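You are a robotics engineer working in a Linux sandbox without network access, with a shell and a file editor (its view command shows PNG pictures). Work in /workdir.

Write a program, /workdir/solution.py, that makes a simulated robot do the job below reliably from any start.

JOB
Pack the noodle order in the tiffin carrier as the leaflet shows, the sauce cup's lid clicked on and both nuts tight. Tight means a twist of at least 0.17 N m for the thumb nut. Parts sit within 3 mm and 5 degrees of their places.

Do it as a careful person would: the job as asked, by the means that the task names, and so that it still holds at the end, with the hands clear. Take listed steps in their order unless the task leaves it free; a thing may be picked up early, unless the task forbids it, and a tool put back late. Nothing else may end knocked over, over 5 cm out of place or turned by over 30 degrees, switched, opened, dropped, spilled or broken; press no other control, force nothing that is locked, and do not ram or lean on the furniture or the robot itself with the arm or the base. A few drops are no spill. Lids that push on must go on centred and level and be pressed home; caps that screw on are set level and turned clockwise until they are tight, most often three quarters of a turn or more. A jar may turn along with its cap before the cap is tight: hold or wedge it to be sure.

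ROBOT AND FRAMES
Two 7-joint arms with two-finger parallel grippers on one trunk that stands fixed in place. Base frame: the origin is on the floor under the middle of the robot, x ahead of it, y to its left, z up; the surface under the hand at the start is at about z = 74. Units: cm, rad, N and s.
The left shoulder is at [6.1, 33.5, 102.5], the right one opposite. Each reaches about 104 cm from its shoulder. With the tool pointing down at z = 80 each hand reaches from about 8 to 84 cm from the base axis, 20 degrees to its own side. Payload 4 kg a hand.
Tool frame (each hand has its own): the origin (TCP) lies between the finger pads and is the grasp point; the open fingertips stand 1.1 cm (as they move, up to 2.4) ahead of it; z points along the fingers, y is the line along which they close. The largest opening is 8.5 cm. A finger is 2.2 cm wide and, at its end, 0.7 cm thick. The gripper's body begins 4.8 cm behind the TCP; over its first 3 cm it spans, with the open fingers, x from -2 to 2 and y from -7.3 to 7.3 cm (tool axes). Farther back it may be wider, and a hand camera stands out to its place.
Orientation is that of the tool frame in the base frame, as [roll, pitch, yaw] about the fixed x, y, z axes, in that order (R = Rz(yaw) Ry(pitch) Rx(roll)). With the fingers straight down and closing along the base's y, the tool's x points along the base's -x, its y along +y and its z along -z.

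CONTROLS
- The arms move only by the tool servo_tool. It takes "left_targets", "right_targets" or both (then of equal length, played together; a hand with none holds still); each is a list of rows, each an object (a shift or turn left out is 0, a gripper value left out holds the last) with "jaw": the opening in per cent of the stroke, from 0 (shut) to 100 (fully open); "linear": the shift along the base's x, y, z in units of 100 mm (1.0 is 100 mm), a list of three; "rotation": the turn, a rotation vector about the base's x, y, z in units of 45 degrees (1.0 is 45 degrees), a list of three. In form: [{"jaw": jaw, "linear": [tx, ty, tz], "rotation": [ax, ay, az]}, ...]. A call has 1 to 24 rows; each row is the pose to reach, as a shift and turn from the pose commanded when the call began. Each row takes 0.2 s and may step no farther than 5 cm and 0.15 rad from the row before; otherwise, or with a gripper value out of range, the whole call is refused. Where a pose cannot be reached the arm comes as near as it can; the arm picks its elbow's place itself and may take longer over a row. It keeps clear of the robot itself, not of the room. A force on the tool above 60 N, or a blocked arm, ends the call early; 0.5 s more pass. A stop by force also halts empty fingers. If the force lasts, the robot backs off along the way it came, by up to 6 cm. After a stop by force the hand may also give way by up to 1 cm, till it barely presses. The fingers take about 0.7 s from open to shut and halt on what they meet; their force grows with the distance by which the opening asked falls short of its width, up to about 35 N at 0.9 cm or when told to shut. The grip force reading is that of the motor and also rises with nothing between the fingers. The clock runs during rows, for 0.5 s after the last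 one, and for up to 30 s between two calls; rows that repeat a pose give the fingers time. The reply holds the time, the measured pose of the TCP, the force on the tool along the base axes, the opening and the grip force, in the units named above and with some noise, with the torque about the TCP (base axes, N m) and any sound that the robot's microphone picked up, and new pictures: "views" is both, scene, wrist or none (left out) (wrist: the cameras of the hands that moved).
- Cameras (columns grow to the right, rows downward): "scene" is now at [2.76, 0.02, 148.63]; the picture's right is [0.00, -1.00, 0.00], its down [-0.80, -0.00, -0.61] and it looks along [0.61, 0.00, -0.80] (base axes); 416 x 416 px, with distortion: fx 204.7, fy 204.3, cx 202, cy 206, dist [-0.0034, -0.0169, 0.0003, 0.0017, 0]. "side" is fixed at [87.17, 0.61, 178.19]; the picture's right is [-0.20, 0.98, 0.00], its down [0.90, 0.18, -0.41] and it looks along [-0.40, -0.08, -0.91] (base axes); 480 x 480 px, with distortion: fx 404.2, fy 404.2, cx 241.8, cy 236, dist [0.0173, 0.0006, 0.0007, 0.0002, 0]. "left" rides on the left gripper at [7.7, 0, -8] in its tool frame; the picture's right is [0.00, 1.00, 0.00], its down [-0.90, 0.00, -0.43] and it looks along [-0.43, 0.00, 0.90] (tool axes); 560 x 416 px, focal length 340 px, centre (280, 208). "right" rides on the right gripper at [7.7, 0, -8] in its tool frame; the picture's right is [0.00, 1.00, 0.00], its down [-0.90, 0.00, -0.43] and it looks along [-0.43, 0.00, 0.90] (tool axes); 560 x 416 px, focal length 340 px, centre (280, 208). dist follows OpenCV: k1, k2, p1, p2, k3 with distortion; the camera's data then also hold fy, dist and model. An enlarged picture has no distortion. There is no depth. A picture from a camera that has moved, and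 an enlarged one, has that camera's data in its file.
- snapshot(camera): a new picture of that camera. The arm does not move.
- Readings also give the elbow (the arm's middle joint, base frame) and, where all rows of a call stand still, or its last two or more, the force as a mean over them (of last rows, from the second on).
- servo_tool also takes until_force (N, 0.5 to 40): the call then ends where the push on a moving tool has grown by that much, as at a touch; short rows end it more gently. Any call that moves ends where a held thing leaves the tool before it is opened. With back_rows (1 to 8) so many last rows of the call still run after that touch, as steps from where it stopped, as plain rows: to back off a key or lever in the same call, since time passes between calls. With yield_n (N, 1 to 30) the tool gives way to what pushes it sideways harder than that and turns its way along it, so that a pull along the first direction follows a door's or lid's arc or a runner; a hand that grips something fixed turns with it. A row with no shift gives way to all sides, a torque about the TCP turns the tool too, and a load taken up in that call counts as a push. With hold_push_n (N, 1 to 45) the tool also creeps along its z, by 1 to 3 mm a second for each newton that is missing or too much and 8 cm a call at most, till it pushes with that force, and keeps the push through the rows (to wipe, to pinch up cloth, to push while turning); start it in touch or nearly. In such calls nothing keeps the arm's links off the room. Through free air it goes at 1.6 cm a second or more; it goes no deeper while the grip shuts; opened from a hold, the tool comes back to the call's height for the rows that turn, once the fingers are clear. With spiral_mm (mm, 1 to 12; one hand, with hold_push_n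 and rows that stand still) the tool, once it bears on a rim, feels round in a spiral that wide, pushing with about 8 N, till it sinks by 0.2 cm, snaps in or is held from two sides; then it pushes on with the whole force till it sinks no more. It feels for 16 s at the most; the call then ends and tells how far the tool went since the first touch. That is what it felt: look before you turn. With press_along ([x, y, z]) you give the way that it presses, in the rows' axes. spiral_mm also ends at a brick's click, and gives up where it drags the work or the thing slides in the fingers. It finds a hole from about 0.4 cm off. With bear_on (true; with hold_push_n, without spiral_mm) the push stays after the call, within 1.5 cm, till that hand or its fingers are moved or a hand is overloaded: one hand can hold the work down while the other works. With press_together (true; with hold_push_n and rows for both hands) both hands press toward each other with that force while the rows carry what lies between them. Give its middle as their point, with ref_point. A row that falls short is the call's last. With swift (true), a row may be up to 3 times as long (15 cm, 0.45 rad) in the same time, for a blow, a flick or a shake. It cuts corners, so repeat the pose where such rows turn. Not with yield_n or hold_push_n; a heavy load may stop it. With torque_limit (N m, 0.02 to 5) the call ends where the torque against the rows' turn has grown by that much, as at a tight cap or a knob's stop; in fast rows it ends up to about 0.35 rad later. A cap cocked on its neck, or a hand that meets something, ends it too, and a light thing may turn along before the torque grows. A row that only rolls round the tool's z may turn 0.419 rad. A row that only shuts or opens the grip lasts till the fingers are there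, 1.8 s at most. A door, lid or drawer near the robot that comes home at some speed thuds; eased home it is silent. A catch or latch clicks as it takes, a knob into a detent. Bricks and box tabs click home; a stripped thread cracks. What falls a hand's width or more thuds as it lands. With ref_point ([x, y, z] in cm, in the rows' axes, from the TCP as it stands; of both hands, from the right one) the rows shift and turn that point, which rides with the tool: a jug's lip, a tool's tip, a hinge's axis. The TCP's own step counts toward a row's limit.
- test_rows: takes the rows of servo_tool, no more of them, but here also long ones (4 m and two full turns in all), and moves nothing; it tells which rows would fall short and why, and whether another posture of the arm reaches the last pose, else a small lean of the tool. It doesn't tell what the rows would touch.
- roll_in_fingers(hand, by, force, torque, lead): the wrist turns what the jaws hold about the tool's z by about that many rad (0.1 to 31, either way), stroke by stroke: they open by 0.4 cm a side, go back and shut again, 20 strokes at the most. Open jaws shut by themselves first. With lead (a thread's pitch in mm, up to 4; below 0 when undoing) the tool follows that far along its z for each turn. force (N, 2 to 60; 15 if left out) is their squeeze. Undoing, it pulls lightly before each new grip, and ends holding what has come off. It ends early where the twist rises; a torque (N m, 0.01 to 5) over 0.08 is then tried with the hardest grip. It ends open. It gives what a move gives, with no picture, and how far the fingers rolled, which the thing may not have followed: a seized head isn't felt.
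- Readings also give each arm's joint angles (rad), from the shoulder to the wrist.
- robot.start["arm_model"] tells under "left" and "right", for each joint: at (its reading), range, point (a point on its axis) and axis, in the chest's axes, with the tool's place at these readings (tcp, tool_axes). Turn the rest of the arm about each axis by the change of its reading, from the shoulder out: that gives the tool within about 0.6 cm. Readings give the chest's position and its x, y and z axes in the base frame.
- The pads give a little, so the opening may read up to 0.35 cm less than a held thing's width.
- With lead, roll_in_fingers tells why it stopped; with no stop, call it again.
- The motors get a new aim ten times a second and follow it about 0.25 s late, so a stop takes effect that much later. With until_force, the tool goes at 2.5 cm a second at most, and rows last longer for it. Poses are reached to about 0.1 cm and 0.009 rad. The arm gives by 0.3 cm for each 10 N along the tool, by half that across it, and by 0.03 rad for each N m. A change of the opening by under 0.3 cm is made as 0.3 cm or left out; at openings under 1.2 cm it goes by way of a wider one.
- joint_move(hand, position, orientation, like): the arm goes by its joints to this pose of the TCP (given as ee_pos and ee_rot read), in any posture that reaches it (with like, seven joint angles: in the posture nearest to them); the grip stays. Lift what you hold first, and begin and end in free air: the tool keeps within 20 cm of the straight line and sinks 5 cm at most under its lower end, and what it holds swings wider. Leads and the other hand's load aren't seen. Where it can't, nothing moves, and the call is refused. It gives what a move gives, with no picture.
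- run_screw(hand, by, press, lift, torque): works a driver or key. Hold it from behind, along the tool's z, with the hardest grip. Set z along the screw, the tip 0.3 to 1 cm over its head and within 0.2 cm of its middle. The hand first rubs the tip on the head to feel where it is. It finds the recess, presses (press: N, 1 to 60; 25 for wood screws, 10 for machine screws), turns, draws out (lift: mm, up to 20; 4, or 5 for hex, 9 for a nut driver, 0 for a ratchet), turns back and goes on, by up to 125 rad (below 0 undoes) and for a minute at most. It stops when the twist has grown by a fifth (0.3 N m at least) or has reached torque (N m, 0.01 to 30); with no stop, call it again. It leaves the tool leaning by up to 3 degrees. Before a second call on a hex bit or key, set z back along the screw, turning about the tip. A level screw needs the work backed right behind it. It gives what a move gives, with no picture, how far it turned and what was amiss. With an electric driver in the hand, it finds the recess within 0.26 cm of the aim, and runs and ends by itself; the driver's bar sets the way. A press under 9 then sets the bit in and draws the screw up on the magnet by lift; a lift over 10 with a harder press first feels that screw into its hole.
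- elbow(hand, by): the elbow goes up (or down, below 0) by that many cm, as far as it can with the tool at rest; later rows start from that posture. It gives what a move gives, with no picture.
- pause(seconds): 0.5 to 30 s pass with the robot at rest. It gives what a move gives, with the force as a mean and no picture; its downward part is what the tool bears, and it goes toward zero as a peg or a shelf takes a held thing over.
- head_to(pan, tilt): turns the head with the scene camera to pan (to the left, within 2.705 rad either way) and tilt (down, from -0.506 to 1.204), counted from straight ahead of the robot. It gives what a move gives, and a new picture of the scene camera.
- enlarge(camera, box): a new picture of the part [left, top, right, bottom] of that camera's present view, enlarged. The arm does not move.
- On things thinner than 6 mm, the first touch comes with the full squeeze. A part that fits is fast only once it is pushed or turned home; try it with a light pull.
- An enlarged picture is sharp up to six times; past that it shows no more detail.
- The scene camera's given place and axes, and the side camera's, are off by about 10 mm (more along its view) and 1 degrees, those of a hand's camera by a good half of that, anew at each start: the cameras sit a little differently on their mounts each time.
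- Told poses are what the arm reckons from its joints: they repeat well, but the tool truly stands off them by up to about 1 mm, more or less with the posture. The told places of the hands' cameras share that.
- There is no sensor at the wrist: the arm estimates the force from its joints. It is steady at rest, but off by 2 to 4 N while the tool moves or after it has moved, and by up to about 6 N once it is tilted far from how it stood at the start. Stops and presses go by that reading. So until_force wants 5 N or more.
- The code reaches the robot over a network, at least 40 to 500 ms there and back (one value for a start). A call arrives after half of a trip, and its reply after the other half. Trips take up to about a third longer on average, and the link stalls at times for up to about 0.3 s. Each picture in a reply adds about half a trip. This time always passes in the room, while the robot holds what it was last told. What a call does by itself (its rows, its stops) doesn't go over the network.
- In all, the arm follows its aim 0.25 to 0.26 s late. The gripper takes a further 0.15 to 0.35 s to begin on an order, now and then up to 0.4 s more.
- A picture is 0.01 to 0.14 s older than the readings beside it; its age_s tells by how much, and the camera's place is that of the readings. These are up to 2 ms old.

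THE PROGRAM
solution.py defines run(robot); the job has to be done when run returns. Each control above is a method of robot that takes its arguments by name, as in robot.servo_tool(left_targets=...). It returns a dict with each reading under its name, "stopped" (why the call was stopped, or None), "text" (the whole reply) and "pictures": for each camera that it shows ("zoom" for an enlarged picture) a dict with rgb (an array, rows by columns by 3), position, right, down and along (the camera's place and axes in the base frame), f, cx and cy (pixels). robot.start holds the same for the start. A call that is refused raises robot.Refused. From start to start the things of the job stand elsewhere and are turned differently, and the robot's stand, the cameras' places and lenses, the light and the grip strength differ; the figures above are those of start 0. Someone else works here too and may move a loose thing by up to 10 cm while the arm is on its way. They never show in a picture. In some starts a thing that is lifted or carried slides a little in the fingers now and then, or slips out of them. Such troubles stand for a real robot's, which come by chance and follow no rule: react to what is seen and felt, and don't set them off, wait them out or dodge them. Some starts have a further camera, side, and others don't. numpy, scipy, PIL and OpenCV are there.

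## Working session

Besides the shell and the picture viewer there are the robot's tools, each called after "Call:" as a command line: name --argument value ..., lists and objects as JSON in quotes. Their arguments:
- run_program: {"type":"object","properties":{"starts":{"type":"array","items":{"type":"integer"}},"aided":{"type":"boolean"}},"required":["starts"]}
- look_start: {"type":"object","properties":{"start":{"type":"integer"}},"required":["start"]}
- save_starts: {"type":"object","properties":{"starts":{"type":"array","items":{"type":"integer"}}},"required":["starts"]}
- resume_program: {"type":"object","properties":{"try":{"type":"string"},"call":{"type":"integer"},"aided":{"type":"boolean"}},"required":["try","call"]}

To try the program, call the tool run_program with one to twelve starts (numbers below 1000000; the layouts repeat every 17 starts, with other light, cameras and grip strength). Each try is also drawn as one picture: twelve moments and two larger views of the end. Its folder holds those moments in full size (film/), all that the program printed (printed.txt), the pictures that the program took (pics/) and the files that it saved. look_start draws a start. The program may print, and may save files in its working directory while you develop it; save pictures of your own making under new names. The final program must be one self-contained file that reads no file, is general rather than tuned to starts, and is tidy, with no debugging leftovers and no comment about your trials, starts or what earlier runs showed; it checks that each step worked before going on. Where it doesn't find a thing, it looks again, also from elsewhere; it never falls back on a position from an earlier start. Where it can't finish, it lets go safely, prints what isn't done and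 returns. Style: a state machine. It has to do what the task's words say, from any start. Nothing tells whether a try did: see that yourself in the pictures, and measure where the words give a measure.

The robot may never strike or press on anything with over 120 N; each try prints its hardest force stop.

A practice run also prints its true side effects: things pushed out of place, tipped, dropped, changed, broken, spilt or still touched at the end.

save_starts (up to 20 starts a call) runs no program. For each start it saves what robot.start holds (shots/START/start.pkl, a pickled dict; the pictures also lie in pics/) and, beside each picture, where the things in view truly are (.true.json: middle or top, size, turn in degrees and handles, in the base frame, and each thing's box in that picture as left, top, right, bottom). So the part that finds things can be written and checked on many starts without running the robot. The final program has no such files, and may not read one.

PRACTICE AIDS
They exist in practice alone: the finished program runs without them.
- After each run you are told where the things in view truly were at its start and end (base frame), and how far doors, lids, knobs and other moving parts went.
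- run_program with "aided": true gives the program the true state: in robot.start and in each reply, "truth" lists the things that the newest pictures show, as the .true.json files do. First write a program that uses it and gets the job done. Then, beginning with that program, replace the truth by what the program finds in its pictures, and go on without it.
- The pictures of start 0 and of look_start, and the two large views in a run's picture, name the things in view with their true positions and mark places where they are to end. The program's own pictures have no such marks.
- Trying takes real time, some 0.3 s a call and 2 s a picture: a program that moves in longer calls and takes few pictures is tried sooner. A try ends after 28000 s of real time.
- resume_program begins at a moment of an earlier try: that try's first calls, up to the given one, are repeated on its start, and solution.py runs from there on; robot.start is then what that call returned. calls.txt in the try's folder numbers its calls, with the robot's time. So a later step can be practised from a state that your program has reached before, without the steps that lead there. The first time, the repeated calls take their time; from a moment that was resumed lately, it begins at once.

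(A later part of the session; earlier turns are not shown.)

```bash
cd /workdir; cat dev/src/70_job.py
```

```text
# ---------------------------------------------------------------- the job

class State(enum.Enum):
    START = 'start'
    SURVEY = 'survey'
    CHOOSE = 'choose'
    FIND = 'find'
    CALIBRATE = 'calibrate'
    EXAMINE = 'examine'
    PLAN = 'plan_step'
    SIGHT = 'sight'
    TAKE = 'take'
    SET_DOWN = 'set_down'
    THREAD = 'thread'
    SET_IN = 'set_in'
    SET_ON = 'set_on'
    PRESS = 'press'
    CHECK = 'check'
    CORRECT = 'correct'
    TIGHTEN = 'tighten'
    RECOVER = 'recover'
    FINISH = 'finish'
    END = 'end'


class Lost(Setback):
    """A part is not where it was last seen."""

    def __init__(self, part):
        super().__init__('the %s is not where it was' % part.name)
        self.part = part


class Step:
    """A part goes on in some way, centred on its base or on the rod of one side, to lie at the height of its seat."""

    def __init__(self, text, part, way, base, seat, side=0, drop=0.0):
        self.text, self.part, self.way, self.base = text, part, way, base
        self.seat, self.side, self.drop = TABLE + seat, side, drop
        self.done, self.rounds = False, 0
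        self.looks = 0           # how often the part may yet be looked for in its place
        self.failures = []       # the arms and poses with which this step has gone wrong
        self.flaw = None         # what is amiss with it and can't be helped


def leaflet_steps(scene):
    frame, (green, yellow, red) = scene.frame, scene.tins
    low, middle, top = BASE_TOP + TIN_PITCH * np.arange(3)
    return [Step('stand the frame within reach', frame, State.SET_DOWN, frame, 0),
            Step('green tin on the rods', green, State.THREAD, frame, low),
            Step('skewer in the green tin', scene.skewer, State.SET_IN, green, low + TIN_FLOOR, drop=0.52),
            Step('yellow tin on the rods', yellow, State.THREAD, frame, middle),
            Step('noodle nest in the yellow tin', scene.nest, State.SET_IN, yellow, middle + TIN_FLOOR),
            Step('red tin on the rods', red, State.THREAD, frame, top),
            Step('sauce cup in the red tin', scene.cup, State.SET_IN, red, top + TIN_FLOOR),
            Step('cup lid on the cup', scene.cap, State.SET_IN, scene.cup, top + TIN_FLOOR + 2.2),
            Step('cup lid clicked on', scene.cap, State.PRESS, red, top + TIN_FLOOR + 2.1),
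            Step('tiffin lid on the red tin', scene.lid, State.SET_IN, red, LID_SEAT),
            Step('handle on the rods', scene.handle, State.THREAD, frame, HANDLE_SEAT),
            Step('nut on the left rod', scene.nuts[0], State.SET_ON, frame, NUT_START, 1),
            Step('nut on the right rod', scene.nuts[1], State.SET_ON, frame, NUT_START, -1),
            Step('left nut tight', scene.nuts[0], State.TIGHTEN, frame, NUT_SEAT, 1),
            Step('right nut tight', scene.nuts[1], State.TIGHTEN, frame, NUT_SEAT, -1)]


HIGH = TABLE + 32        # the height of the TCP at which the hands clear everything on the table
SURVEY = {'left': ((40, 38, -45), (63, 38, -35), (58, 14, -40), (38, 14, -55)),
          'right': ((40, -46, 45), (65, -46, 30), (62, -22, 45), (38, -22, 55))}
DITHER = [vec(0, 0, 0)] * 2 + [0.14 * heading(angle) for angle in np.radians((90, 270, 0, 180))]
TIGHT = 0.25             # the torque, in N m, that a nut has to stand
NUT_GRIP = NUT_SEAT + 0.4        # the height of the fingertips on a nut
SWING = 0.8              # how far the fingers turn to either side on a nut, clear of the handle's grip
FREE_RUN, LONGEST_RUN = 4.9 * TURN, 8 * TURN         # how far a nut turns before it can bear, and at the most
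LEAD = 0.7 * TURN        # how far one nut may get ahead of the other without tipping the tins
ROUNDS = 12              # how often a step is begun before it is given up


def over_nut(place, tips, yaw=0.0):
    """The pose of a hand upright over a nut, with its fingertips so high above the table."""
    return tool_pose(vec(*place[:2], TABLE + tips + tips_ahead(HOLDS[NUT].width)), yaw)


class Job:
    """The state machine. Each state is a method that gives the next state."""

    def __init__(self, robot):
        self.arms = [Arm(robot, 'left'), Arm(robot, 'right')]
        self.scene = Scene()
        self.steps = leaflet_steps(self.scene)
        self.step = self.plan = None
        self.held = None         # the pose of the planned part in the tool's axes, while it is in the hand
        self.survey_views = []

    def run(self):
        state, setbacks, bumps = State.START, 0, 0
        while state is not State.END:
            _TAG[0] = state.name + ' ' + (self.step.part.name if self.step else '')  #D
            dbg('==', _TAG[0])  #D
            try:
                state = getattr(self, state.value)()
                if state is State.CHOOSE:
                    setbacks = 0
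            except Setback as setback:
                print('%s: %s' % (state.name, setback))
                dbg('SETBACK', setback)  #D
                self.note(setback)
                setbacks, bumps = setbacks + 1, bumps + isinstance(setback, Bump)
                state = State.RECOVER if setbacks < 5 and bumps < 4 else State.FINISH

    def note(self, setback):
        """Keeps in mind what has to be done otherwise after this setback."""
        plan = self.plan
        if plan and plan.part is self.step.part:
            self.step.failures += [(plan.arm, pose @ plan.grip.pose) for pose in (plan.start, plan.target)]
        if isinstance(setback, Lost):
            self.scene.lose(setback.part)
        if isinstance(setback, Bump):
            self.scene.lost = [part for part in self.scene.parts if not part.packed]

    # ---- getting about

    def other(self, arm):
        return self.arms[1 - self.arms.index(arm)]

    def travel(self, arm, goal, jaw=None, floor=ENTRY):
        load = self.plan.part if self.held is not None and arm is self.plan.arm else None
        body = Body(max(arm.opening, jaw or 0), load and load.shape, self.held)
        arm.follow(route(arm, goal, body, self.scene.points(load), floor), jaw)
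        arm.raise_elbow()

    def park(self, arm, floor=ENTRY):
        spot = tool_pose((40, arm.sign * 42, HIGH), -arm.sign * rad(45))
        if norm(arm.pose.p - spot.p) > 3:
            kept = tool_pose(spot.p, yaw_and_lean(arm.pose)[0])
            handy = arm.margin(kept) > 3 and abs(arm.wound_yaw(kept) - arm.yaw_now()) < 1
            self.travel(arm, kept if handy else spot, floor=floor)
        arm.untangle()

    def go(self, arm, goal, jaw=None, floor=ENTRY):
        """Takes an arm to the goal, the other one out of its way."""
        self.park(self.other(arm))
        self.travel(arm, goal, jaw, floor)

    def clear_hands(self):
        """Opens both hands a little, and only then takes them away."""
        for arm in self.arms:
            if arm.opening < STROKE - 1 and arm.pose.p[2] < HIGH - 1:
                arm.grip(max(arm.opening + 0.9, HOLDS[self.step.part.shape].narrow if self.step else 0))
        for arm in self.arms:
            self.park(arm)

    def circle(self, arm, target, distances):
        """Takes the camera to one viewpoint after another, each on a new side of the target."""
        sides = []

        def merit(option):
            pose, awkwardness = option
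            return 3 * min([abs(wrap(pose.yaw - yaw)) for yaw in sides] + [1.2]) - awkwardness
        for distance in distances:
            options = viewpoints(arm, target, distance, self.scene.points())
            if options:
                self.go(arm, max(options, key=merit)[0], STROKE)
                sides.append(arm.pose.yaw)
                yield

    def place(self):
        """Where the present step's part belongs."""
        step, frame = self.step, self.scene.frame.pose
        middle = frame((self.scene.rod(step.side) * ROD_X, 0, 0)) if step.side else step.base.pose.p
        return upright(middle, frame.yaw).at_height(step.seat)

    def aim(self):
        """The planned pose of the part at its place, as that was last seen."""
        place, planned = self.place(), self.plan.target
        yaw = planned.yaw if self.plan.part.shape.round else planned.yaw + wrap(place.yaw - planned.yaw, math.pi)
        return upright(place.p, yaw)

    def load(self):
        return self.plan.arm.pose @ self.held

    # ---- looking

    def match(self, shape, pose, slack, *views, frame=None):
        """Finds a thing of this shape near the pose in close views, or gives None."""
        jobs, best, least = shape.jobs(views), None, 0.45
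        middle = NEST_TOP / 2 * UP
        if shape is NEST and slack[2]:       # it may lie aslant, but only its middle counts
            slack, frame = vec(*slack[:3], 0.15, 0.15, 0), Pose(pose(middle), (frame or pose).R)
        for leeway in (vec(*slack), 3 * vec(*slack)):
            blurs = np.geomspace(max(0.15, 0.4 * leeway[0]), 0.08, 5)
            found = search(jobs, pose, leeway, blurs, frame or pose)[0]
            found, share = fit(jobs, found, leeway, (0.15, 0.1, 0.06, 0.04), frame or found)
            dbg('   match %.2f' % share, found, 'moved', found.p - pose.p, np.degrees(rotvec_of(found.R @ pose.R.T)))  #D
            if share > least:
                best, least = found, share + 0.1
            if least > 0.85:
                break
        return pose.moved(best(middle) - pose(middle)) if best and shape is NEST else best

    def sight_carrier(self, arm):
        scene = self.scene
        pose = self.match(scene.carrier_shape(), scene.frame.pose, (0.4, 0.4, 0, 0, 0, 0.04), arm.snapshot())
        _truth(scene.frame, scene.frame.pose.up(9))  #D
        if pose is None:
            raise Lost(scene.frame)
        scene.move_carrier(pose)

    def sight_tips(self, arm, sides):
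        frame = self.scene.frame.pose
        free = min(1.5, ROD_TOP + TABLE - self.step.seat - 0.1 if self.step.side else 1.5)
        jobs = [(partial(tip_outline, side=s, length=free),
                 arm.zoom(frame([(s * ROD_X, 0, ROD_TOP), (s * ROD_X, 0, ROD_TOP - 2)]), 25)) for s in sides]
        pose, share = fit(jobs, frame, (0.2, 0.2, 0, 0, 0, 0.02 * (len(sides) - 1)), (0.2, 0.15, 0.1, 0.05, 0.03))
        dbg('   tips %.2f' % share, pose, 'moved', pose.p - frame.p, '%.2f' % math.degrees(wrap(pose.yaw - frame.yaw)))  #D
        if share < 0.4:
            raise Lost(self.scene.frame)
        self.scene.move_carrier(pose)

    def sight_nut(self, arm, tips, yaw):
        """Measures the nut before and after the open hand swings about it to this yaw."""
        nut = self.step.part
        before = arm.zoom(nut.points(), 30)
        arm.follow(arm.path([over_nut(nut.pose.p, tips, yaw)]), HOLDS[NUT].narrow)
        pose = self.match(NUT, nut.pose, (0.15, 0.15, 0.06, 0, 0, 0), before, arm.zoom(nut.points(), 30))
        _truth(nut)  #D
        if pose is None:
            raise Lost(self.scene.frame)
        self.scene.swing_carrier(self.scene.rod(self.step.side), pose.p)
        nut.pose = pose

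    def steady_carrier(self, arm, side):
        """Stands the open fingers round the nut of one side, so that the carrier can't turn."""
        frame, rod, opening = self.scene.frame.pose, self.scene.rod(side), HOLDS[NUT].narrow
        nut = frame((rod * ROD_X, 0, self.scene.nuts[side < 0].pose.p[2] - frame.p[2]))
        fork = frame @ Grip((rod * ROD_X, 0, NUT_GRIP), opening, math.pi * (rod > 0), -0.5).pose
        self.travel(arm, fork.up(3), opening)
        seen = self.match(NUT, Pose(nut), (0.3, 0.3, 0, 0, 0, 0), arm.zoom(NUT.skin + nut, 40))
        if seen is None:
            raise Lost(self.scene.frame)
        fork = fork.moved(seen.p - nut)
        arm.move(fork.up(3))
        if arm.lower(fork.p) > 0.25:
            raise Setback('the fingers do not get round the other nut')

    def look_down(self, aside=0.0):
        """Holds the open hand over the place as it will hold the part there."""
        arm = self.plan.arm
        pose = self.aim().at_height(ENTRY) @ self.plan.grip.pose
        self.go(arm, max((pose.moved(s * aside * pose.R[:, 1]) for s in SIDES), key=arm.margin), STROKE)

    def inspect_load(self):
        """Looks how the part lies in the hand."""
        plan, before = self.plan, self.load()
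        arm, axis = plan.arm, before.R[:, 2]
        along = unit(np.cross(arm.pose.R[:, 1], axis))
        hinge = Pose(before((0, 0, plan.grip.pose.p[2] - 1.6)), np.c_[along, np.cross(axis, along), axis])
        view = arm.zoom(before(plan.part.shape.skin), 35)
        pose = self.match(plan.part.shape, before, plan.hold.play, view, frame=hinge)
        _truth(plan.part, before)  #D
        if pose is None:
            raise Setback('the %s does not lie in the hand as it should' % plan.part.name)
        ray, shift = unit(before.p - view.camera.p), pose.p - before.p
        if plan.part.shape.blend or norm(np.cross(ray, shift)) < 0.1 and norm(shift) < 0.35:
            weights = ray * vec(1, 1, 0.4)   # one view tells little of the distance, and a part mostly slides down
            pose = pose.moved(-ray * (weights @ shift) / (weights @ ray))
        self.held = arm.pose.inv() @ pose

    def watch_carrier(self):
        """Makes sure, with the part in hand, that the carrier is still where it was sighted."""
        scene, plan = self.scene, self.plan
        view = plan.arm.snapshot().cover(plan.part.shape.hull, self.load())
        jobs = [(scene.carrier_shape().outline, view)]
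        if sum(len(trace.points) for trace in traces_of(jobs, scene.frame.pose, 0.1)) > 20:
            pose, share = fit(jobs, scene.frame.pose, (0.2, 0.2, 0, 0, 0, 0.01), (0.25, 0.15, 0.08, 0.05))
            dbg('   guard %.2f' % share, pose.p - scene.frame.pose.p, sum(len(trace.points) for trace in traces_of(jobs, pose, 0.1)))  #D
            if share < 0.25 or norm(pose.p - scene.frame.pose.p) > 0.45:
                raise Lost(scene.frame)

    # ---- handling

    def bring_over(self):
        """Carries the part over its place. Gives the pose in which it is to be let go."""
        plan, aim = self.plan, self.aim().up(self.step.drop)
        self.go(plan.arm, aim.at_height(ENTRY) @ self.held.inv())
        self.inspect_load()
        self.watch_carrier()
        if self.step.drop:
            aim = aim.up(max(0.0, (aim @ plan.grip.pose).p[2] - (aim @ self.held.inv()).p[2]))
        tool = aim @ self.held.inv()
        askew = norm(rotvec_of(self.held.R @ plan.grip.pose.R))
        dbg('   aim', aim, 'askew %.3f gap %.2f' % (askew, Body(plan.hold.narrow).gap(tool, self.scene.points(plan.part))))  #D
        if askew > 0.25 or Body(plan.hold.narrow).gap(tool, self.scene.points(plan.part)) < 0:
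            raise Setback('the %s has slid too far in the fingers' % plan.part.name)
        return aim

    def lower_load(self, aim, height, level=0.0, force=6):
        """Lowers the part to the height, its middle at this level over the aim's. Gives the height that it reaches."""
        arm = self.plan.arm
        arm.lower(arm.pose.p + aim.at_height(height)(level * UP) - self.load()(level * UP), force)
< truncated lines 302-418 >
...stray has come to lie."""
        part = self.step.part
        shape, middle = part.shape, part.pose(part.shape.hull[0, :3])
        arm = min(self.arms, key=lambda arm: norm(middle - arm.shoulder))
        views = [arm.zoom(part.points(), 40) for _ in self.circle(arm, middle, (24, 24, 24))]
        pose = self.match(shape, part.pose, 0.6 * shape.loose, *views, frame=Pose(middle, part.pose.R))
        _truth(part)  #D
        if pose is None:
            self.scene.phantoms.append(Part('', shape, part.pose))
            raise Lost(part)
        if pose.tilt < 0.06 and not shape.blend:
            pose = upright(pose.p, pose.yaw).at_height(TABLE if pose.p[2] < TABLE + 0.3 else pose.p[2])
        part.pose, part.astray = pose, False
        return State.PLAN

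    def plan_step(self):
        step, scene = self.step, self.scene
        if step.part is scene.frame:
            stations = Stations(self.arms, scene)
            step.done = stations.suits()
            if step.done:
                return State.CHOOSE
            self.plan = stations.plan(step.failures)
        else:
            planner = Planner(self.arms, scene, step.part, step.failures)
            if step.part.shape is FALLEN:
                drag = Planner(self.arms, scene, step.part, step.failures, BY_THE_GRIP)
                self.plan = planner.stand_up(self.place()) or drag.relay(drag.holders, self.place())
            else:
                self.plan = planner.pack(self.place().up(step.drop), step.part.pose.p[2] < TABLE + 1.2)
        if self.plan is None:
            print('no way is free to carry the %s' % step.part.name)
            step.rounds += 2
            return State.SURVEY
        dbg('   plan', self.plan.arm.side, 'packs' * self.plan.packs, self.plan.start, '->', self.plan.target, 'lean %.0f' % math.degrees(math.pi - self.plan.grip.pose.tilt), self.plan.opening)  #D
        step.part.pose = self.plan.start
        return State.SIGHT if self.plan.packs else State.TAKE

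    def sight(self):
        """Measures the place with the same camera, and from the same side, that will see the part go there."""
        step, arm, scene = self.step, self.plan.arm, self.scene
        self.look_down(5.0 if step.part is scene.handle else 0.0)
        self.sight_carrier(arm)
        if step.base is scene.frame:
            self.sight_tips(arm, [scene.rod(step.side)] if step.side else SIDES)
        else:
            base = step.base
            pose = self.match(base.shape, base.pose, (0.3, 0.3, 0, 0, 0, 0.01), arm.zoom(base.points(), 20))
            _truth(base)  #D
            if pose is None:
                raise Lost(scene.frame)
            base.pose = pose
        return State.TAKE

    def take(self):
        plan = self.plan
        arm, part, hold = plan.arm, plan.part, plan.hold
        rise = hover_height(part.shape, plan.grip, plan.opening)

        def hover():
            return part.pose @ plan.grip.pose.up(rise)
        self.go(arm, hover(), plan.opening)
        view = arm.zoom(part.points(), 30)
        pose = self.match(part.shape, part.pose, part.shape.slack, view)
        _truth(part)  #D
        if pose is None:
            raise Lost(part)
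        if part.shape.blend and part.pose.p[2] < TABLE + 1.2:        # a food lies on the table or on the board
            ray = pose.p - view.camera.p
            pose = pose.moved(ray * (np.clip(pose.p[2], TABLE, TABLE + BOARD_TOP) - pose.p[2]) / ray[2])
        moved = np.linalg.norm(pose(part.shape.skin) - part.points(), axis=1).max()
        part.pose = plan.start = pose
        if moved > 1.2:
            return State.CHOOSE
        arm.move(hover())
        if arm.lower((pose @ plan.grip.pose).p, 8, pose.R[:, 2]) > 0.25:
            raise Lost(part)
        if not hold.close(arm):
            raise Lost(part)
        landing = (pose @ plan.grip.pose).inv()(arm.pose.p)
        self.held, part.packed = plan.grip.pose.inv().moved(-landing * vec(1, 0, 1)), False
        arm.move(arm.pose.up(2), step=1.0)
        if not hold.fits(arm):
            raise Setback('the %s has not come along' % part.name)
        return self.step.way if plan.packs else State.SET_DOWN

    def set_down(self):
        plan = self.plan
        floor = TABLE + 8 if plan.part.shape in (FRAME, FALLEN) else ENTRY
        self.go(plan.arm, plan.target.up(2) @ self.held.inv(), floor=floor)
        if self.lower_load(plan.target, plan.target.p[2] - 0.3) > plan.target.p[2] + 1.2:
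            print('the %s has come down on something' % plan.part.name)
            self.scene.lose(plan.part)
        self.let_go(plan.target)
        if plan.part is self.scene.frame:
            self.scene.lose(plan.part)
        elif plan.target.tilt > 1:
            plan.part.shape, plan.part.pose = HANDLE, plan.target @ LYING
        return State.CHOOSE

    def thread(self):
        """Slips a part's two holes over the rods and lets it down to its seat."""
        plan, aim = self.plan, self.bring_over()
        level = EAR_TOP if plan.part.shape is TIN else BAR_TOP
        holes, flush = [(s * ROD_X, 0, level) for s in SIDES], TABLE + ROD_TOP - level

        def sink(pose, height):
            """Lowers the part. Gives how far it stays short of the height and how far it has slid in the fingers."""
            before = self.held(holes)
            self.lower_load(pose, height, level)
            self.inspect_load()
            dbg('   slid', np.linalg.norm(self.held(holes) - before, axis=1))  #D
            return (self.load()(holes)[:, 2].max() - level - height,
                    np.linalg.norm(self.held(holes) - before, axis=1).max())
        for shift in DITHER:
            poise = aim.moved(shift).at_height(flush + 1.3)
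            plan.arm.move(poise @ self.held.inv())
            self.inspect_load()
            if norm(rotvec_of(self.load().R @ poise.R.T)) > 0.01:
                plan.arm.move(poise @ self.held.inv())
            if max(sink(poise, flush - 0.4)) < 0.3:
                break
        else:
            raise Setback('the %s does not go onto the rods' % plan.part.name)
        above = min(flush - 0.4, aim.p[2] + 1.2)
        self.lower_load(aim.moved(shift / 2), above, level)
        for shift in DITHER:
            if sink(aim.moved(shift / 2), aim.p[2] - 0.15)[0] < 0.45:
                return self.leave_in_place()
            plan.arm.move(aim.at_height(above) @ self.held.inv(), step=0.4)
        raise Setback('the %s is stuck above its seat' % plan.part.name)

    def set_in(self):
        plan, aim = self.plan, self.bring_over()
        plan.arm.sounds.clear()
        plan.arm.move(*(aim.at_height(z) @ self.held.inv() for z in (ENTRY, aim.p[2] + 2.5)), step=3.0)
        if self.lower_load(aim, aim.p[2] - (0 if self.step.drop else 0.15)) > aim.p[2] + 0.45:
            raise Setback('the %s does not go down to its seat' % plan.part.name)
        return self.leave_in_place()

    def press(self):
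        """Pushes the cup's lid home with shut fingertips, harder each time, until it clicks."""
        arm, cap = self.plan.arm, self.scene.cap
        touch = cap.pose @ Grip((0, 0, CAP_TOP), 0).pose
        self.go(arm, touch.at_height(ENTRY + 2.4), 0)
        arm.move(touch.up(0.6), step=3.0)
        for force in (12, 16, 22, 28):
            arm.play([arm.pose.up(-depth) for depth in np.arange(1, 13) * 0.17], until_force=force)
            arm.move(touch.up(0.4))
            if any('snap' in sound or 'click' in sound for sound in arm.sounds):
                self.step.looks = 2
                return State.CHECK
        self.unpack(cap)
        raise Setback('the cup lid does not click')

    def set_on(self):
        """Sets a nut on its rod, down to where the thread begins."""
        aim, tip = self.bring_over(), TABLE + ROD_TOP
        for shift in DITHER[1:]:
            poise = aim.moved(shift).at_height(tip + 0.7)
            self.plan.arm.move(poise @ self.held.inv())
            if self.lower_load(poise, aim.p[2] - 0.05) < tip - 0.25:
                return self.leave_in_place()
        raise Setback('the nut does not go onto its rod')

    def check(self):
        """Looks whether the part lies in its place."""
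        step, arm = self.step, self.plan.arm
        part, base, loose = step.part, step.base, step.way in (State.SET_IN, State.PRESS)
        self.look_down(0.0 if step.looks == 2 else 3.0)
        step.looks -= 1
        if not loose:
            slack = (0.15, 0.15, 0.2, 0.005, 0.02, 0.01)
        else:
            slack = (0.6, 0.6, 0 if part.shape.blend else 0.05, 0, 0, 0 if part.shape.round else 0.1)
        points = self.aim()(part.shape.skin)
        view = arm.zoom(np.vstack([points, base.points()]) if base.shape is TIN else points, 25)
        pose = self.match(part.shape, self.aim(), slack, view)
        _truth(part, self.aim())  #D
        if pose is None:
            if not step.looks:
                self.unpack(part)
                self.scene.lose(part)
            raise Lost(self.scene.frame)
        part.pose, part.packed, part.astray, step.looks = pose, True, False, 0
        if base.shape is TIN:
            jobs = [(tin_outline, view.cover(part.shape.hull, pose))]
            base.pose = fit(jobs, base.pose, (0.1, 0.1, 0, 0, 0, 0.005), (0.15, 0.08, 0.04))[0]
        error = self.aim().inv() @ pose
        dbg('   ERROR', part.name, error, 'base', base.pose)  #D
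        _truth(base, base.pose.up(5))  #D
        if part.shape is not NUT and (abs(error.p[2]) > 0.45 or error.tilt > 0.05):
            self.unpack(part)
            raise Setback('the %s does not lie flat on its seat' % part.name)
        off = loose * max(norm(error.p[:2]) / 0.3, abs(error.yaw) / rad(5))
        step.flaw = 'it lies off its place' if off > 1 else None
        if off > 0.55 and step.rounds < ROUNDS - 2:
            step.rounds += 2
            return State.CORRECT
        step.done = True
        return State.CHOOSE

    def correct(self):
        """Takes the part again where it lies in its tin, and shifts it to its place."""
        plan, step = self.plan, self.step
        arm, part, points, body = plan.arm, plan.part, self.scene.points(plan.part), Body(plan.hold.narrow)
        inwards = (self.aim().p - part.pose.p) * vec(1, 1, 0)
        options = []
        for spin in ALL_ROUND if part.shape.round else [0.0]:
            for inset in (0.0, 0.7):
                grip = upright((0, 0, step.drop), spin) @ plan.grip.pose
                along = grip.R[:, 0] * np.sign(inwards @ part.pose.R @ grip.R[:, 0])
                tool, goal = (pose @ grip.moved(inset * along) for pose in (part.pose, self.aim()))
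                room = min(body.gap(tool, points), body.gap(goal, points))
                if room > -0.1 and min(arm.margin(tool), arm.margin(tool.at_height(arm.pose.p[2]))) > 0.5:
                    options.append((min(room, 0.3) - 0.1 * abs(wrap(spin)) - 0.2 * inset, tool, goal))
        if not options:
            step.done = True
            return State.CHOOSE
        _, tool, goal = max(options, key=lambda option: option[0])
        self.go(arm, tool.at_height(arm.pose.p[2]), plan.hold.narrow)
        step.looks = 2
        arm.move(tool.up(3), step=3.0)
        if arm.lower(tool.p) < 0.25 and plan.hold.close(arm):
            arm.move(goal.up(0.3 * (not step.drop)), step=0.3)
            arm.lower(goal.p)
        return self.leave_in_place()

    def tighten(self):
        """Screws a nut down, stroke by stroke, while the other hand steadies the carrier."""
        step, scene, nut = self.step, self.scene, self.step.part
        turner, holder = self.arms[::step.side]
        hold, place = HOLDS[NUT], self.place().p
        across = max((scene.frame.pose.yaw + flip for flip in EITHER_WAY),
                     key=lambda yaw: min(turner.margin(over_nut(place, 19, yaw + s * SWING)) for s in SIDES))
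        self.go(turner, over_nut(place, 20.7, across), STROKE)
        self.sight_carrier(turner)
        nut.pose = self.place().at_height(nut.pose.p[2])
        self.sight_nut(turner, 20.7, across - SWING)
        self.steady_carrier(holder, -step.side)
        if turner.lower(over_nut(nut.pose.p, NUT_GRIP).p) > 0.25:
            raise Setback('the fingers do not get round the nut')
        ahead = [other.part.screwed + LEAD for other in self.steps[-2:] if other is not step and not other.done]
        limit, halts = max(FREE_RUN, min(ahead + [LONGEST_RUN])), 0
        while halts < (2 if nut.screwed > FREE_RUN - LEAD else 4) and (halts or nut.screwed < limit):
            self.sight_nut(turner, NUT_GRIP, across + SWING)
            turner.grip(hold.width + 0.4, hold.width, 0, at=over_nut(nut.pose.p, NUT_GRIP, across + SWING))
            if not hold.fits(turner):
                raise Setback('the fingers have missed the nut')
            turn, firm = turner.twist(2 * SWING - 0.05, THREAD_PITCH, TIGHT)
            nut.screwed, halts = nut.screwed + turn, halts + 1 if firm else 0
            dbg('   screwed %.0f' % math.degrees(nut.screwed), halts, '%.3f' % nut.pose.p[2])  #D
        for arm in (turner, holder):
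            arm.move(arm.pose.up(2.5))
        self.park(holder)
        _truth(nut)  #D
        _truth(scene.frame, scene.frame.pose.up(9))  #D
        step.done = bool(halts) or nut.screwed >= LONGEST_RUN
        if nut.pose.p[2] > step.seat + 0.35:
            step.flaw = 'it has not gone down to its seat'
        else:
            step.flaw = 'it could not be felt to hold' if step.done and not halts else None
        return State.CHOOSE

    def recover(self):
        """Puts down what is in the hand, and clears the hands."""
        plan = self.plan
        for arm in self.arms:
            arm.call('pause', seconds=0.5)
        if self.held is not None:
            if plan.packs and norm(self.load().p - self.aim().p) < 0.3:
                return self.leave_in_place()
            if plan.hold.fits(plan.arm):
                plan.target = plan.start
                return State.SET_DOWN
            plan.part.pose, self.held = upright(self.load().at_height(TABLE).p), None
            if plan.packs and norm((plan.part.pose.p - self.place().p)[:2]) < 4:
                self.step.looks = 1
            else:
                self.scene.lose(plan.part)
        self.clear_hands()
        return State.CHOOSE

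    def finish(self):
        try:
            if self.held is not None:
                self.plan.arm.lower(self.plan.arm.pose.p - (self.load().p[2] - TABLE) * UP)
                self.held = None
            self.clear_hands()
        except Setback as setback:
            print('The hands may not be clear: %s' % setback)
        _final(self)  #D
        undone = [step.text + (' (%s)' % step.flaw if step.flaw else '') for step in self.steps
                  if step.flaw or not step.done]
        print('Not done: ' + '; '.join(undone) if undone else 'The order is packed and both nuts are tight.')
        return State.END


def run(robot):
    Job(robot).run()
```

```bash
cd /workdir; sed -n 298,422p dev/src/70_job.py
```

```text
    def lower_load(self, aim, height, level=0.0, force=6):
        """Lowers the part to the height, its middle at this level over the aim's. Gives the height that it reaches."""
        arm = self.plan.arm
        arm.lower(arm.pose.p + aim.at_height(height)(level * UP) - self.load()(level * UP), force)
        dbg('   load at', self.load(), 'wanted %.2f' % height)  #D
        return self.load().p[2]

    def unpack(self, part):
        """Notes that all the steps of this part have to be done again."""
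        part.packed, part.screwed = False, 0.0
        for step in self.steps:
            step.done = step.done and step.part is not part

    def let_go(self, pose):
        """Opens the hand round a part that rests at this pose, and lifts it clear."""
        plan = self.plan
        plan.arm.grip(plan.hold.narrow)
        plan.part.pose, self.held = pose, None
        plan.arm.move(plan.arm.pose.up(hover_height(plan.part.shape, plan.grip, plan.hold.narrow)))

    def leave_in_place(self):
        self.step.part.packed, self.step.looks = True, 2
        self.let_go(self.aim())
        return State.CHECK

    # ---- the states

    def start(self):
        for arm in self.arms:
            self.park(arm, HIGH - 2)
        return State.SURVEY

    def survey(self):
        """Looks over the whole table, and once more from other places if something is missing."""
        scene, views = self.scene, []
        loose = [part for part in scene.parts if not part.packed]
        for arm in self.arms:
            if arm.pad_jobs is None:
                arm.measure_pads()
        for shift, swing in ((vec(0, 0, 0), 0), (vec(-5, 5, 0), -25), (vec(-2, -5, 0), 25)):
            for arm in self.arms:
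                for x, y, yaw in SURVEY[arm.side]:
                    self.go(arm, tool_pose(vec(x, y, HIGH) + shift, rad(yaw + swing)), STROKE)
                    views.append((arm, arm.snapshot()))
            for part in loose:
                if part is not scene.frame:
                    part.pose = None
            missing = scene.recognise(loose, [view for _, view in views])
            if not missing:
                break
            scene.phantoms = []
        self.survey_views = [(arm, view) for arm, view in views if not arm.calibrated]
        scene.lost = [scene.frame] if scene.frame in missing else []
        self.steps[0].done = scene.tins[0].packed
        if self.step and (scene.lost or self.step.part in missing):
            self.step.rounds += 3
        return State.CHOOSE

    def choose(self):
        """Takes the first open step; of the nuts, the one that lags behind."""
        _dump(self)  #D
        undone = [step for step in self.steps if not step.done]
        self.step = step = min(undone, key=lambda step: step.part.screwed, default=None)
        if step is None or step.rounds >= ROUNDS:
            return State.FINISH
        step.rounds += 1
        if self.scene.lost or step.part.pose is None or self.scene.frame.pose is None:
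            return State.FIND
        if not all(arm.calibrated for arm in self.arms):
            return State.CALIBRATE
        if step.looks:
            return State.CHECK
        if step.part.astray:
            return State.EXAMINE
        return step.way if step.way in (State.PRESS, State.TIGHTEN) else State.PLAN

    def find(self):
        """Looks for a lost part round its last place, else all over the table."""
        scene = self.scene
        if not 0 < len(scene.lost) < 3 or any(part.pose is None for part in scene.lost):
            return State.SURVEY
        part = scene.frame if scene.frame in scene.lost else scene.lost[0]
        place, span = part.pose.at_height(TABLE).p, vec(14, 14, 0)
        for arm in sorted(self.arms, key=lambda arm: norm(place - arm.shoulder)):
            views = []
            for _ in self.circle(arm, place + part.shape.height / 2 * UP, (33, 33, 36)):
                views.append(arm.snapshot())
                if len(views) > 1 and not scene.recognise([part], views, place - span, place + span):
                    self.steps[0].done = scene.tins[0].packed or self.steps[0].done and part is not scene.frame
                    return State.CHOOSE
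            if views:
                break
        return State.SURVEY

    def calibrate(self):
        """Settles how each camera sits on its hand, from views of a tin."""
        scene = self.scene
        for arm in self.arms[::-1]:
            tins = [tin for tin in scene.tins if tin.pose is not None]
            if not tins:
                return State.FIND
            if arm.calibrated:
                continue
            tin = min(tins, key=lambda tin: norm(tin.pose.p - arm.shoulder))
            jobs = [(tin_outline, arm.zoom(tin.points(), 20)) for _ in self.circle(arm, tin.pose(5 * UP), (22, 30) * 2)]
            pose = search(jobs, tin.pose, (0.6, 0.6, 0, 0, 0, 0.07), (0.4, 0.3, 0.2))[0]
            mount, pose = refined_mount(arm.mount, arm.pad_jobs, jobs, pose)
            shares = [support(traces_of([job], pose, 0.05)) for job in jobs]
            dbg('   mount', mount.p - CAMERA.p, 1000 * rotvec_of(mount.R @ CAMERA.R.T), 'change', mount.p - arm.mount.p, 1000 * rotvec_of(mount.R @ arm.mount.R.T), np.array(shares), pose)  #D
            _truth(tin)  #D
            if len(shares) < 2 or min(shares) < 0.45:
                raise Lost(tin)
            arm.mount, arm.calibrated, tin.pose = mount, True, pose
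        for arm, view in self.survey_views:
            view.mount = arm.mount
        scene.refine([view for _, view in self.survey_views])
        self.survey_views = []
        return State.CHOOSE

    def examine(self):
        """Looks closely from three sides how a part that went astray has come to lie."""
        part = self.step.part
        shape, middle = part.shape, part.pose(part.shape.hull[0, :3])
        arm = min(self.arms, key=lambda arm: norm(middle - arm.shoulder))
        views = [arm.zoom(part.points(), 40) for _ in self.circle(arm, middle, (24, 24, 24))]
```

```bash
cd /workdir; cat dev/src/50_find.py dev/src/55_scene.py dev/src/05_debug.py
```

```text
# ---------------------------------------------------------------- finding things

CONVINCING = 0.3         # the least evidence on which a thing counts as seen


def worth_trying(shape, views, cells):
    """At which of these places the views show the shape's ring, or the colour of its middle."""
    if shape.cue is not None:
        jobs = [(lambda eye: shape.cue, view) for view in views]
        score = evidence(jobs, upright((0, 0, 0)), np.c_[cells, 0 * cells], 0.4)
        return score > max(0.15, 0.4 * score.max())
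    spots, colour = shape.patches[0]
    likeness, shown = sum(view.likeness(colour, view.project(cells + spots.mean(0))[None])[:, 0] for view in views)
    return likeness > 0.3 * shown + 0.1


def sketch_scores(shape, views, cells, blur):
    """How well the shape's outline from above fits at each of these places, for each of its yaws."""
    scores = np.zeros((len(shape.yaws), len(cells)))
    kept = np.ones(len(cells), bool) if shape is LEAFLET else worth_trying(shape, views, cells)
    if kept.any():
        sketch = shape.outline(vec(0.1, 0.1, 60))
        sketch = sketch[::math.ceil(len(sketch) / 45)]
        jobs, steps = [(lambda eye: sketch, view) for view in views], np.c_[cells, 0 * cells][kept]
        scores[:, kept] = [evidence(jobs, upright((0, 0, 0), yaw), steps, blur, patches=shape.patches)
                           for yaw in shape.yaws]
    return scores


def candidates(shape, views, low, high, count):
    """The poses between two corners in which the views bear the shape out best, each with its evidence."""
    spacing, jobs = max(0.6, shape.radius / 12), shape.jobs(views)
    xs, ys, zs = (np.arange(a, b + 0.01, step) for a, b, step in zip(low, high, (spacing, spacing, 1.5)))
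    layers = np.array([[(x, y, z + (BOARD_TOP / 2 if shape.blend else 0)) for x in xs for y in ys] for z in zs])
    scores = np.hstack([sketch_scores(shape, [view for _, view in jobs], cells, 0.75 * spacing) for cells in layers])
    score = scores.max(0).reshape(len(zs), len(xs), len(ys))
    peaks = np.flatnonzero((score == maximum_filter(score, (5, 7, 7))) & (score > max(0.02, 0.25 * score.max())))
    slack, tries = (shape.slack, 120) if len(zs) == 1 else (shape.loose, 400)
    found = []
    for peak in sorted(peaks, key=lambda k: -score.flat[k])[:count]:
        pose = upright(layers.reshape(-1, 3)[peak], shape.yaws[scores[:, peak].argmax()])
        found.append(search(jobs, pose, slack, (0.4, 0.3, 0.25, 0.2), pose, shape.patches, tries))
    for view in views:
        view.maps.clear()
    return found


def wall_colour(pose, views):
    """The colour of the outer wall of a tin at this pose."""
    votes = {'green': 0.0, 'yellow': 0.0, 'red': 0.0}
    wall = np.vstack([ring((0, 0, z), 5.28, 36)[:, :3] for z in (1.5, 2.5, 3.5)])
    for view in views:
        facing = (unit(pose.inv()(view.camera.p) - wall)[:, :2] * wall[:, :2]).sum(1) / 5.28
        for colour in votes:
            likeness = view.likeness(colour, view.project(pose(wall))[None])[0, 0]
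            votes[colour] += float(likeness @ np.maximum(facing - 0.15, 0))
    return max(votes, key=votes.get) if max(votes.values()) > 0.3 else 'unknown'


def overlap(one, other):
    """Whether two parts would stand in each other."""
    if BOARD in (one.shape, other.shape):
        return False
    if one.astray:
        return one.shape is other.shape and norm(one.pose.p - other.pose.p) < 2
    return any(gap(a.shape.hull, a.pose, b.pose(b.shape.hull[:1, :3])) < 0 or gap(a.shape.hull, a.pose, b.points()) < -0.7
               for a, b in ((one, other), (other, one)))


def identify(shapes, parts, views, others, boxes):
    """For each of these like parts the shape and pose in which the views show it, clear of the others, or None."""
    found, twins = [], []
    seen = [(score, Part('', shape, pose)) for shape in shapes for box in boxes
            for pose, score in candidates(shape, views, *box, 4 + len(parts))]
    for score, twin in sorted(seen, key=lambda entry: -entry[0]):
        twin.astray = parts[0].astray
        clash = any(overlap(twin, part) for part in others + found)
        dbg('   candidate', parts[0].name, 'fallen' * (twin.shape is FALLEN), twin.pose, '%.2f' % score, 'clash' * clash)  #D
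        if score > CONVINCING and not clash:
            found.append(twin)
    for part in parts:
        matches = [twin for twin in found if part.shape is not TIN or wall_colour(twin.pose, views) in part.name]
        twins.append(matches[0] if matches else None)
        found = [twin for twin in found if twin not in matches[:1]]
    return twins


# ---------------------------------------------------------------- the table

class Scene:
    """The things on the table, in the order in which they are best told apart."""

    LOW, HIGH = vec(28, -60, TABLE), vec(97, 52, TABLE)

    def __init__(self):
        self.lid, self.frame = Part('tiffin lid', LID), Part('frame', FRAME)
        self.tins = [Part(colour + ' tin', TIN) for colour in ('green', 'yellow', 'red')]
        self.leaflet, self.handle = Part('leaflet', LEAFLET), Part('handle', HANDLE)
        self.cup, self.cap = Part('sauce cup', CUP), Part('cup lid', CAP)
        self.nest, self.skewer = Part('noodle nest', NEST), Part('skewer', SKEWER)
        self.nuts = [Part('first nut', NUT), Part('second nut', NUT)]
        self.parts = [self.lid, *self.tins, self.frame, self.leaflet, self.handle, self.cup, self.cap,
                      self.nest, self.skewer, *self.nuts, Part('board', BOARD)]
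        self.lost = []           # the parts that have to be looked for
        self.phantoms = []       # places where a close look has shown nothing
        self.covered = np.zeros((0, 2))      # where things have stood, so that there is table

    def known(self, *without):
        return [part for part in self.parts if part.pose is not None and part not in without]

    def lose(self, part):
        part.astray = part is not self.frame
        if part not in self.lost:
            self.lost.append(part)

    def points(self, *without):
        return np.vstack([np.zeros((0, 3))] + [part.points() for part in self.known(*without)])

    def carrier(self):
        return [self.frame] + [part for part in self.parts if part.packed]

    def carrier_shape(self):
        """The frame as it looks with what is packed so far."""
        tins = [tin for tin in self.tins if tin.packed]
        if not tins:
            return FRAME
        height = BASE_TOP + TIN_PITCH * (len(tins) - 1)
        layers = [(partial(rod_outline, side=s, low=height + TIN_TOP, high=ROD_TOP - 0.2, count=12), (0, 0, 0))
                  for s in SIDES] + [(ear_outline, (0, 0, height))]
        if self.handle.packed:
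            layers = [(handle_outline, (0, 0, HANDLE_SEAT))]
            nuts = [self.frame.pose.inv()(nut.pose.p) for nut in self.nuts if nut.packed]
            layers += [(nut_outline, vec(math.copysign(ROD_X, x), 0, z)) for x, _, z in nuts]
        layers.append((lid_rim_outline, (0, 0, LID_SEAT)) if self.lid.packed else (rim_outline, (0, 0, height)))

        def outline(eye):
            return np.vstack([shifted(layer(eye - place), *place) for layer, place in layers])
        return Shape(outline, FRAME.hull, cue=shifted(TIN.cue, 0, 0, height), yaws=HALF_TURN)

    def carrier_hull(self):
        """The room that the packed parts fill, in the frame's axes."""
        hull = [puck(TIN_RADIUS, 0, BASE_TOP + TIN_PITCH * sum(tin.packed for tin in self.tins) + 0.4)]
        if self.handle.packed:
            hull += [block((-8, -1.2, HANDLE_SEAT), (8, 1.2, 20)), block((-3.3, -0.8, 20), (3.3, 0.8, 23))]
        return np.array(hull)

    def move_carrier(self, pose):
        """Notes where the frame stands now, and with it all that is packed."""
        old = self.frame.pose or pose
        change = upright(pose.p, old.yaw + wrap(pose.yaw - old.yaw, math.pi)) @ upright(old.p, old.yaw).inv()
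        for part in self.carrier():
            part.pose = change @ (part.pose or pose)

    def swing_carrier(self, rod, point):
        """Notes that the carrier has swung about its other rod, till this one stands at the point."""
        along = unit((point - self.frame.pose((-rod * ROD_X, 0, 0))) * vec(1, 1, 0))
        self.move_carrier(upright(point - ROD_X * along, bearing(along)).at_height(self.frame.pose.p[2]))

    def rod(self, sign):
        """Which end of the frame's x axis lies to the left (1) or the right (-1)."""
        return 1 if sign * self.frame.pose.R[1, 0] > 0 else -1

    def look_for(self, group, views, low, high):
        """What the views show of these like parts between two corners of the table."""
        part, carrier = group[0], self.frame.pose
        shapes, others = [part.shape], self.known(*group, *self.lost)
        boxes = [(low, high)]
        if part is self.leaflet:
            others, boxes = [], [(vec(70, -35, TABLE), vec(110, 30, TABLE))]
        elif part is self.frame:
            shapes, others = [self.carrier_shape()], [other for other in others if not other.packed]
        elif part.astray:
            boxes = [(low, high + 6 * UP)] + ([(carrier.p + (-8, -8, 7), carrier.p + (8, 8, 19))] if carrier else [])
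        elif self.tins[0].packed:
            views = [view.cover(self.carrier_hull(), carrier) for view in views]
        if part is self.handle:
            shapes = [HANDLE, FALLEN]
        return identify(shapes, group, views, others + [spot for spot in self.phantoms if spot.shape in shapes], boxes)

    def recognise(self, parts, views, low=LOW, high=HIGH):
        """Finds these loose parts in the views. Gives those that aren't there."""
        missing, loaded = [], self.tins[0].packed
        parts = sorted((part for part in self.parts if part in parts),
                       key=lambda part: (loaded and part is not self.frame, part.astray))
        for (shape, _), group in itertools.groupby(parts, lambda part: (part.shape, part.astray)):
            group = list(group)
            for part, twin in zip(group, self.look_for(group, views, low, high)):
                if twin is None:
                    missing.append(part)
                elif shape is FRAME:
                    self.move_carrier(twin.pose)
                else:
                    part.shape, part.pose = twin.shape, twin.pose
                    if shape is not LEAFLET and not part.astray:
                        self.covered = np.vstack([self.covered, part.points()[:, :2]])
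            self.lost = [part for part in self.lost if part in missing or part not in group]
        return missing

    def refine(self, views):
        """Sets the loose things where these views show them best."""
        for part in self.known():
            shape = part.shape
            part.pose = search(shape.jobs(views), part.pose, shape.slack,
                               (0.3, 0.25, 0.2, 0.15), part.pose, shape.patches, 120)[0]

    def rooms(self, part, poses):
        """How much room the part would have round it in each of these poses; none where the table may end."""
        taken = cKDTree(np.vstack([other.pose(other.shape.footprint)[:, :2] for other in self.known(part)]))
        sides, inset = ConvexHull(self.covered).equations, min(part.shape.radius, 5.5)
        return [float(taken.query(pose(part.shape.footprint)[:, :2])[0].min())
                if (sides @ vec(*pose.p[:2], 1)).max() < -inset else 0.0 for pose in poses]
import pickle, time as _time  #D
import numpy as _np  #D
_np.set_printoptions(precision=2, suppress=True, linewidth=170)  #D
_LOG = open('log.txt', 'w')  #D
_NOW = [0.0, 0]  #D
_T0 = _time.time()  #D
_TRUTH = {}  #D
def dbg(*a):  #D
    print('%4d %6.1f' % (_NOW[1], _NOW[0]), *a, *(['wall %d' % (_time.time() - _T0)] if a[0] == '==' else []), file=_LOG); _LOG.flush()  #D
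def _note(name, r):  #D
    _NOW[1] += 1  #D
    _NOW[0] = r.get('time', _NOW[0])  #D
    if r.get('truth'): _TRUTH['now'] = r['truth']  #D
    return ' | '.join(l for l in r['text'].split('\n') if not (l.startswith(('time:', 'left_', 'right_', 'chest', 'head pan')) or 'joints allow' in l))  #D
_TAG = ['']  #D
def _keep(view, side, opening):  #D
    with open('views.pkl', 'ab') as f:  #D
        import cv2  #D
        pickle.dump(dict(call=_NOW[1], tag=_TAG[0], png=cv2.imencode('.png', view.rgb)[1], f=view.f, c=view.centre, side=side, opening=opening,  #D
                         tool=(view.tool.p, view.tool.R), mount=(view.mount.p, view.mount.R), truth=_TRUTH.get('now')), f)  #D
_NAMES = {'frame': 'tiffin frame', 'skewer': 'meatball skewer', 'sauce cup': 'chilli sauce cup', 'handle': 'carrying handle', 'first nut': 'thumb nut', 'second nut': 'thumb nut'}  #D
def _truth(part, pose=None):  #D
    names, near = [_NAMES.get(part.name, part.name)], (pose or part.pose).p  #D
    for t in _TRUTH.get('now') or []:  #D
        if t['name'] in names and norm(vec(*t['centre']) - near) < 14: dbg('   TRUTH', t['name'], t['centre'], t['yaw'], t['tilt'], t['foot_top_z'])  #D
def _dump(J):  #D
    P = lambda q: q and (q.p.tolist(), q.R.tolist())  #D
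    with open('states.pkl', 'ab') as f:  #D
        pickle.dump(dict(call=_NOW[1], time=_NOW[0], parts=[(P(p.pose), p.packed) for p in J.scene.parts], screwed=[n.screwed for n in J.scene.nuts], done=[s.done for s in J.steps],  #D
                         mounts=[P(a.mount) for a in J.arms], covered=J.scene.covered[ConvexHull(J.scene.covered).vertices].tolist() if len(J.scene.covered) else []), f)  #D
def _final(J):  #D
    r = J.arms[0].robot.snapshot(camera='scene'); _note('snapshot', r)  #D
    T = {t['name']: t for t in r.get('truth') or []}  #D
    if 'tiffin frame' not in T: return  #D
    f = T['tiffin frame']  #D
    rel = lambda n: '%s %.1f %.1f z%.1f' % (n.split()[-1], *(T[n]['centre'][i] - f['centre'][i] for i in (0, 1)), T[n]['foot_top_z'][0]) + (' t%d' % T[n]['tilt'] if T[n]['tilt'] else '') if n in T else '-'  #D
    dbg('FINAL', ' | '.join(rel(n) for n in ('meatball skewer', 'noodle nest', 'chilli sauce cup', 'cup lid', 'tiffin lid', 'carrying handle')), '| yaw %d' % (((T['meatball skewer']['yaw'] - f['yaw'] + 90) % 180 - 90) if 'meatball skewer' in T else 99), '| nuts', [t['foot_top_z'][0] for t in r['truth'] if t['name'] == 'thumb nut'], [round(math.degrees(n.screwed)) for n in J.scene.nuts])  #D
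```

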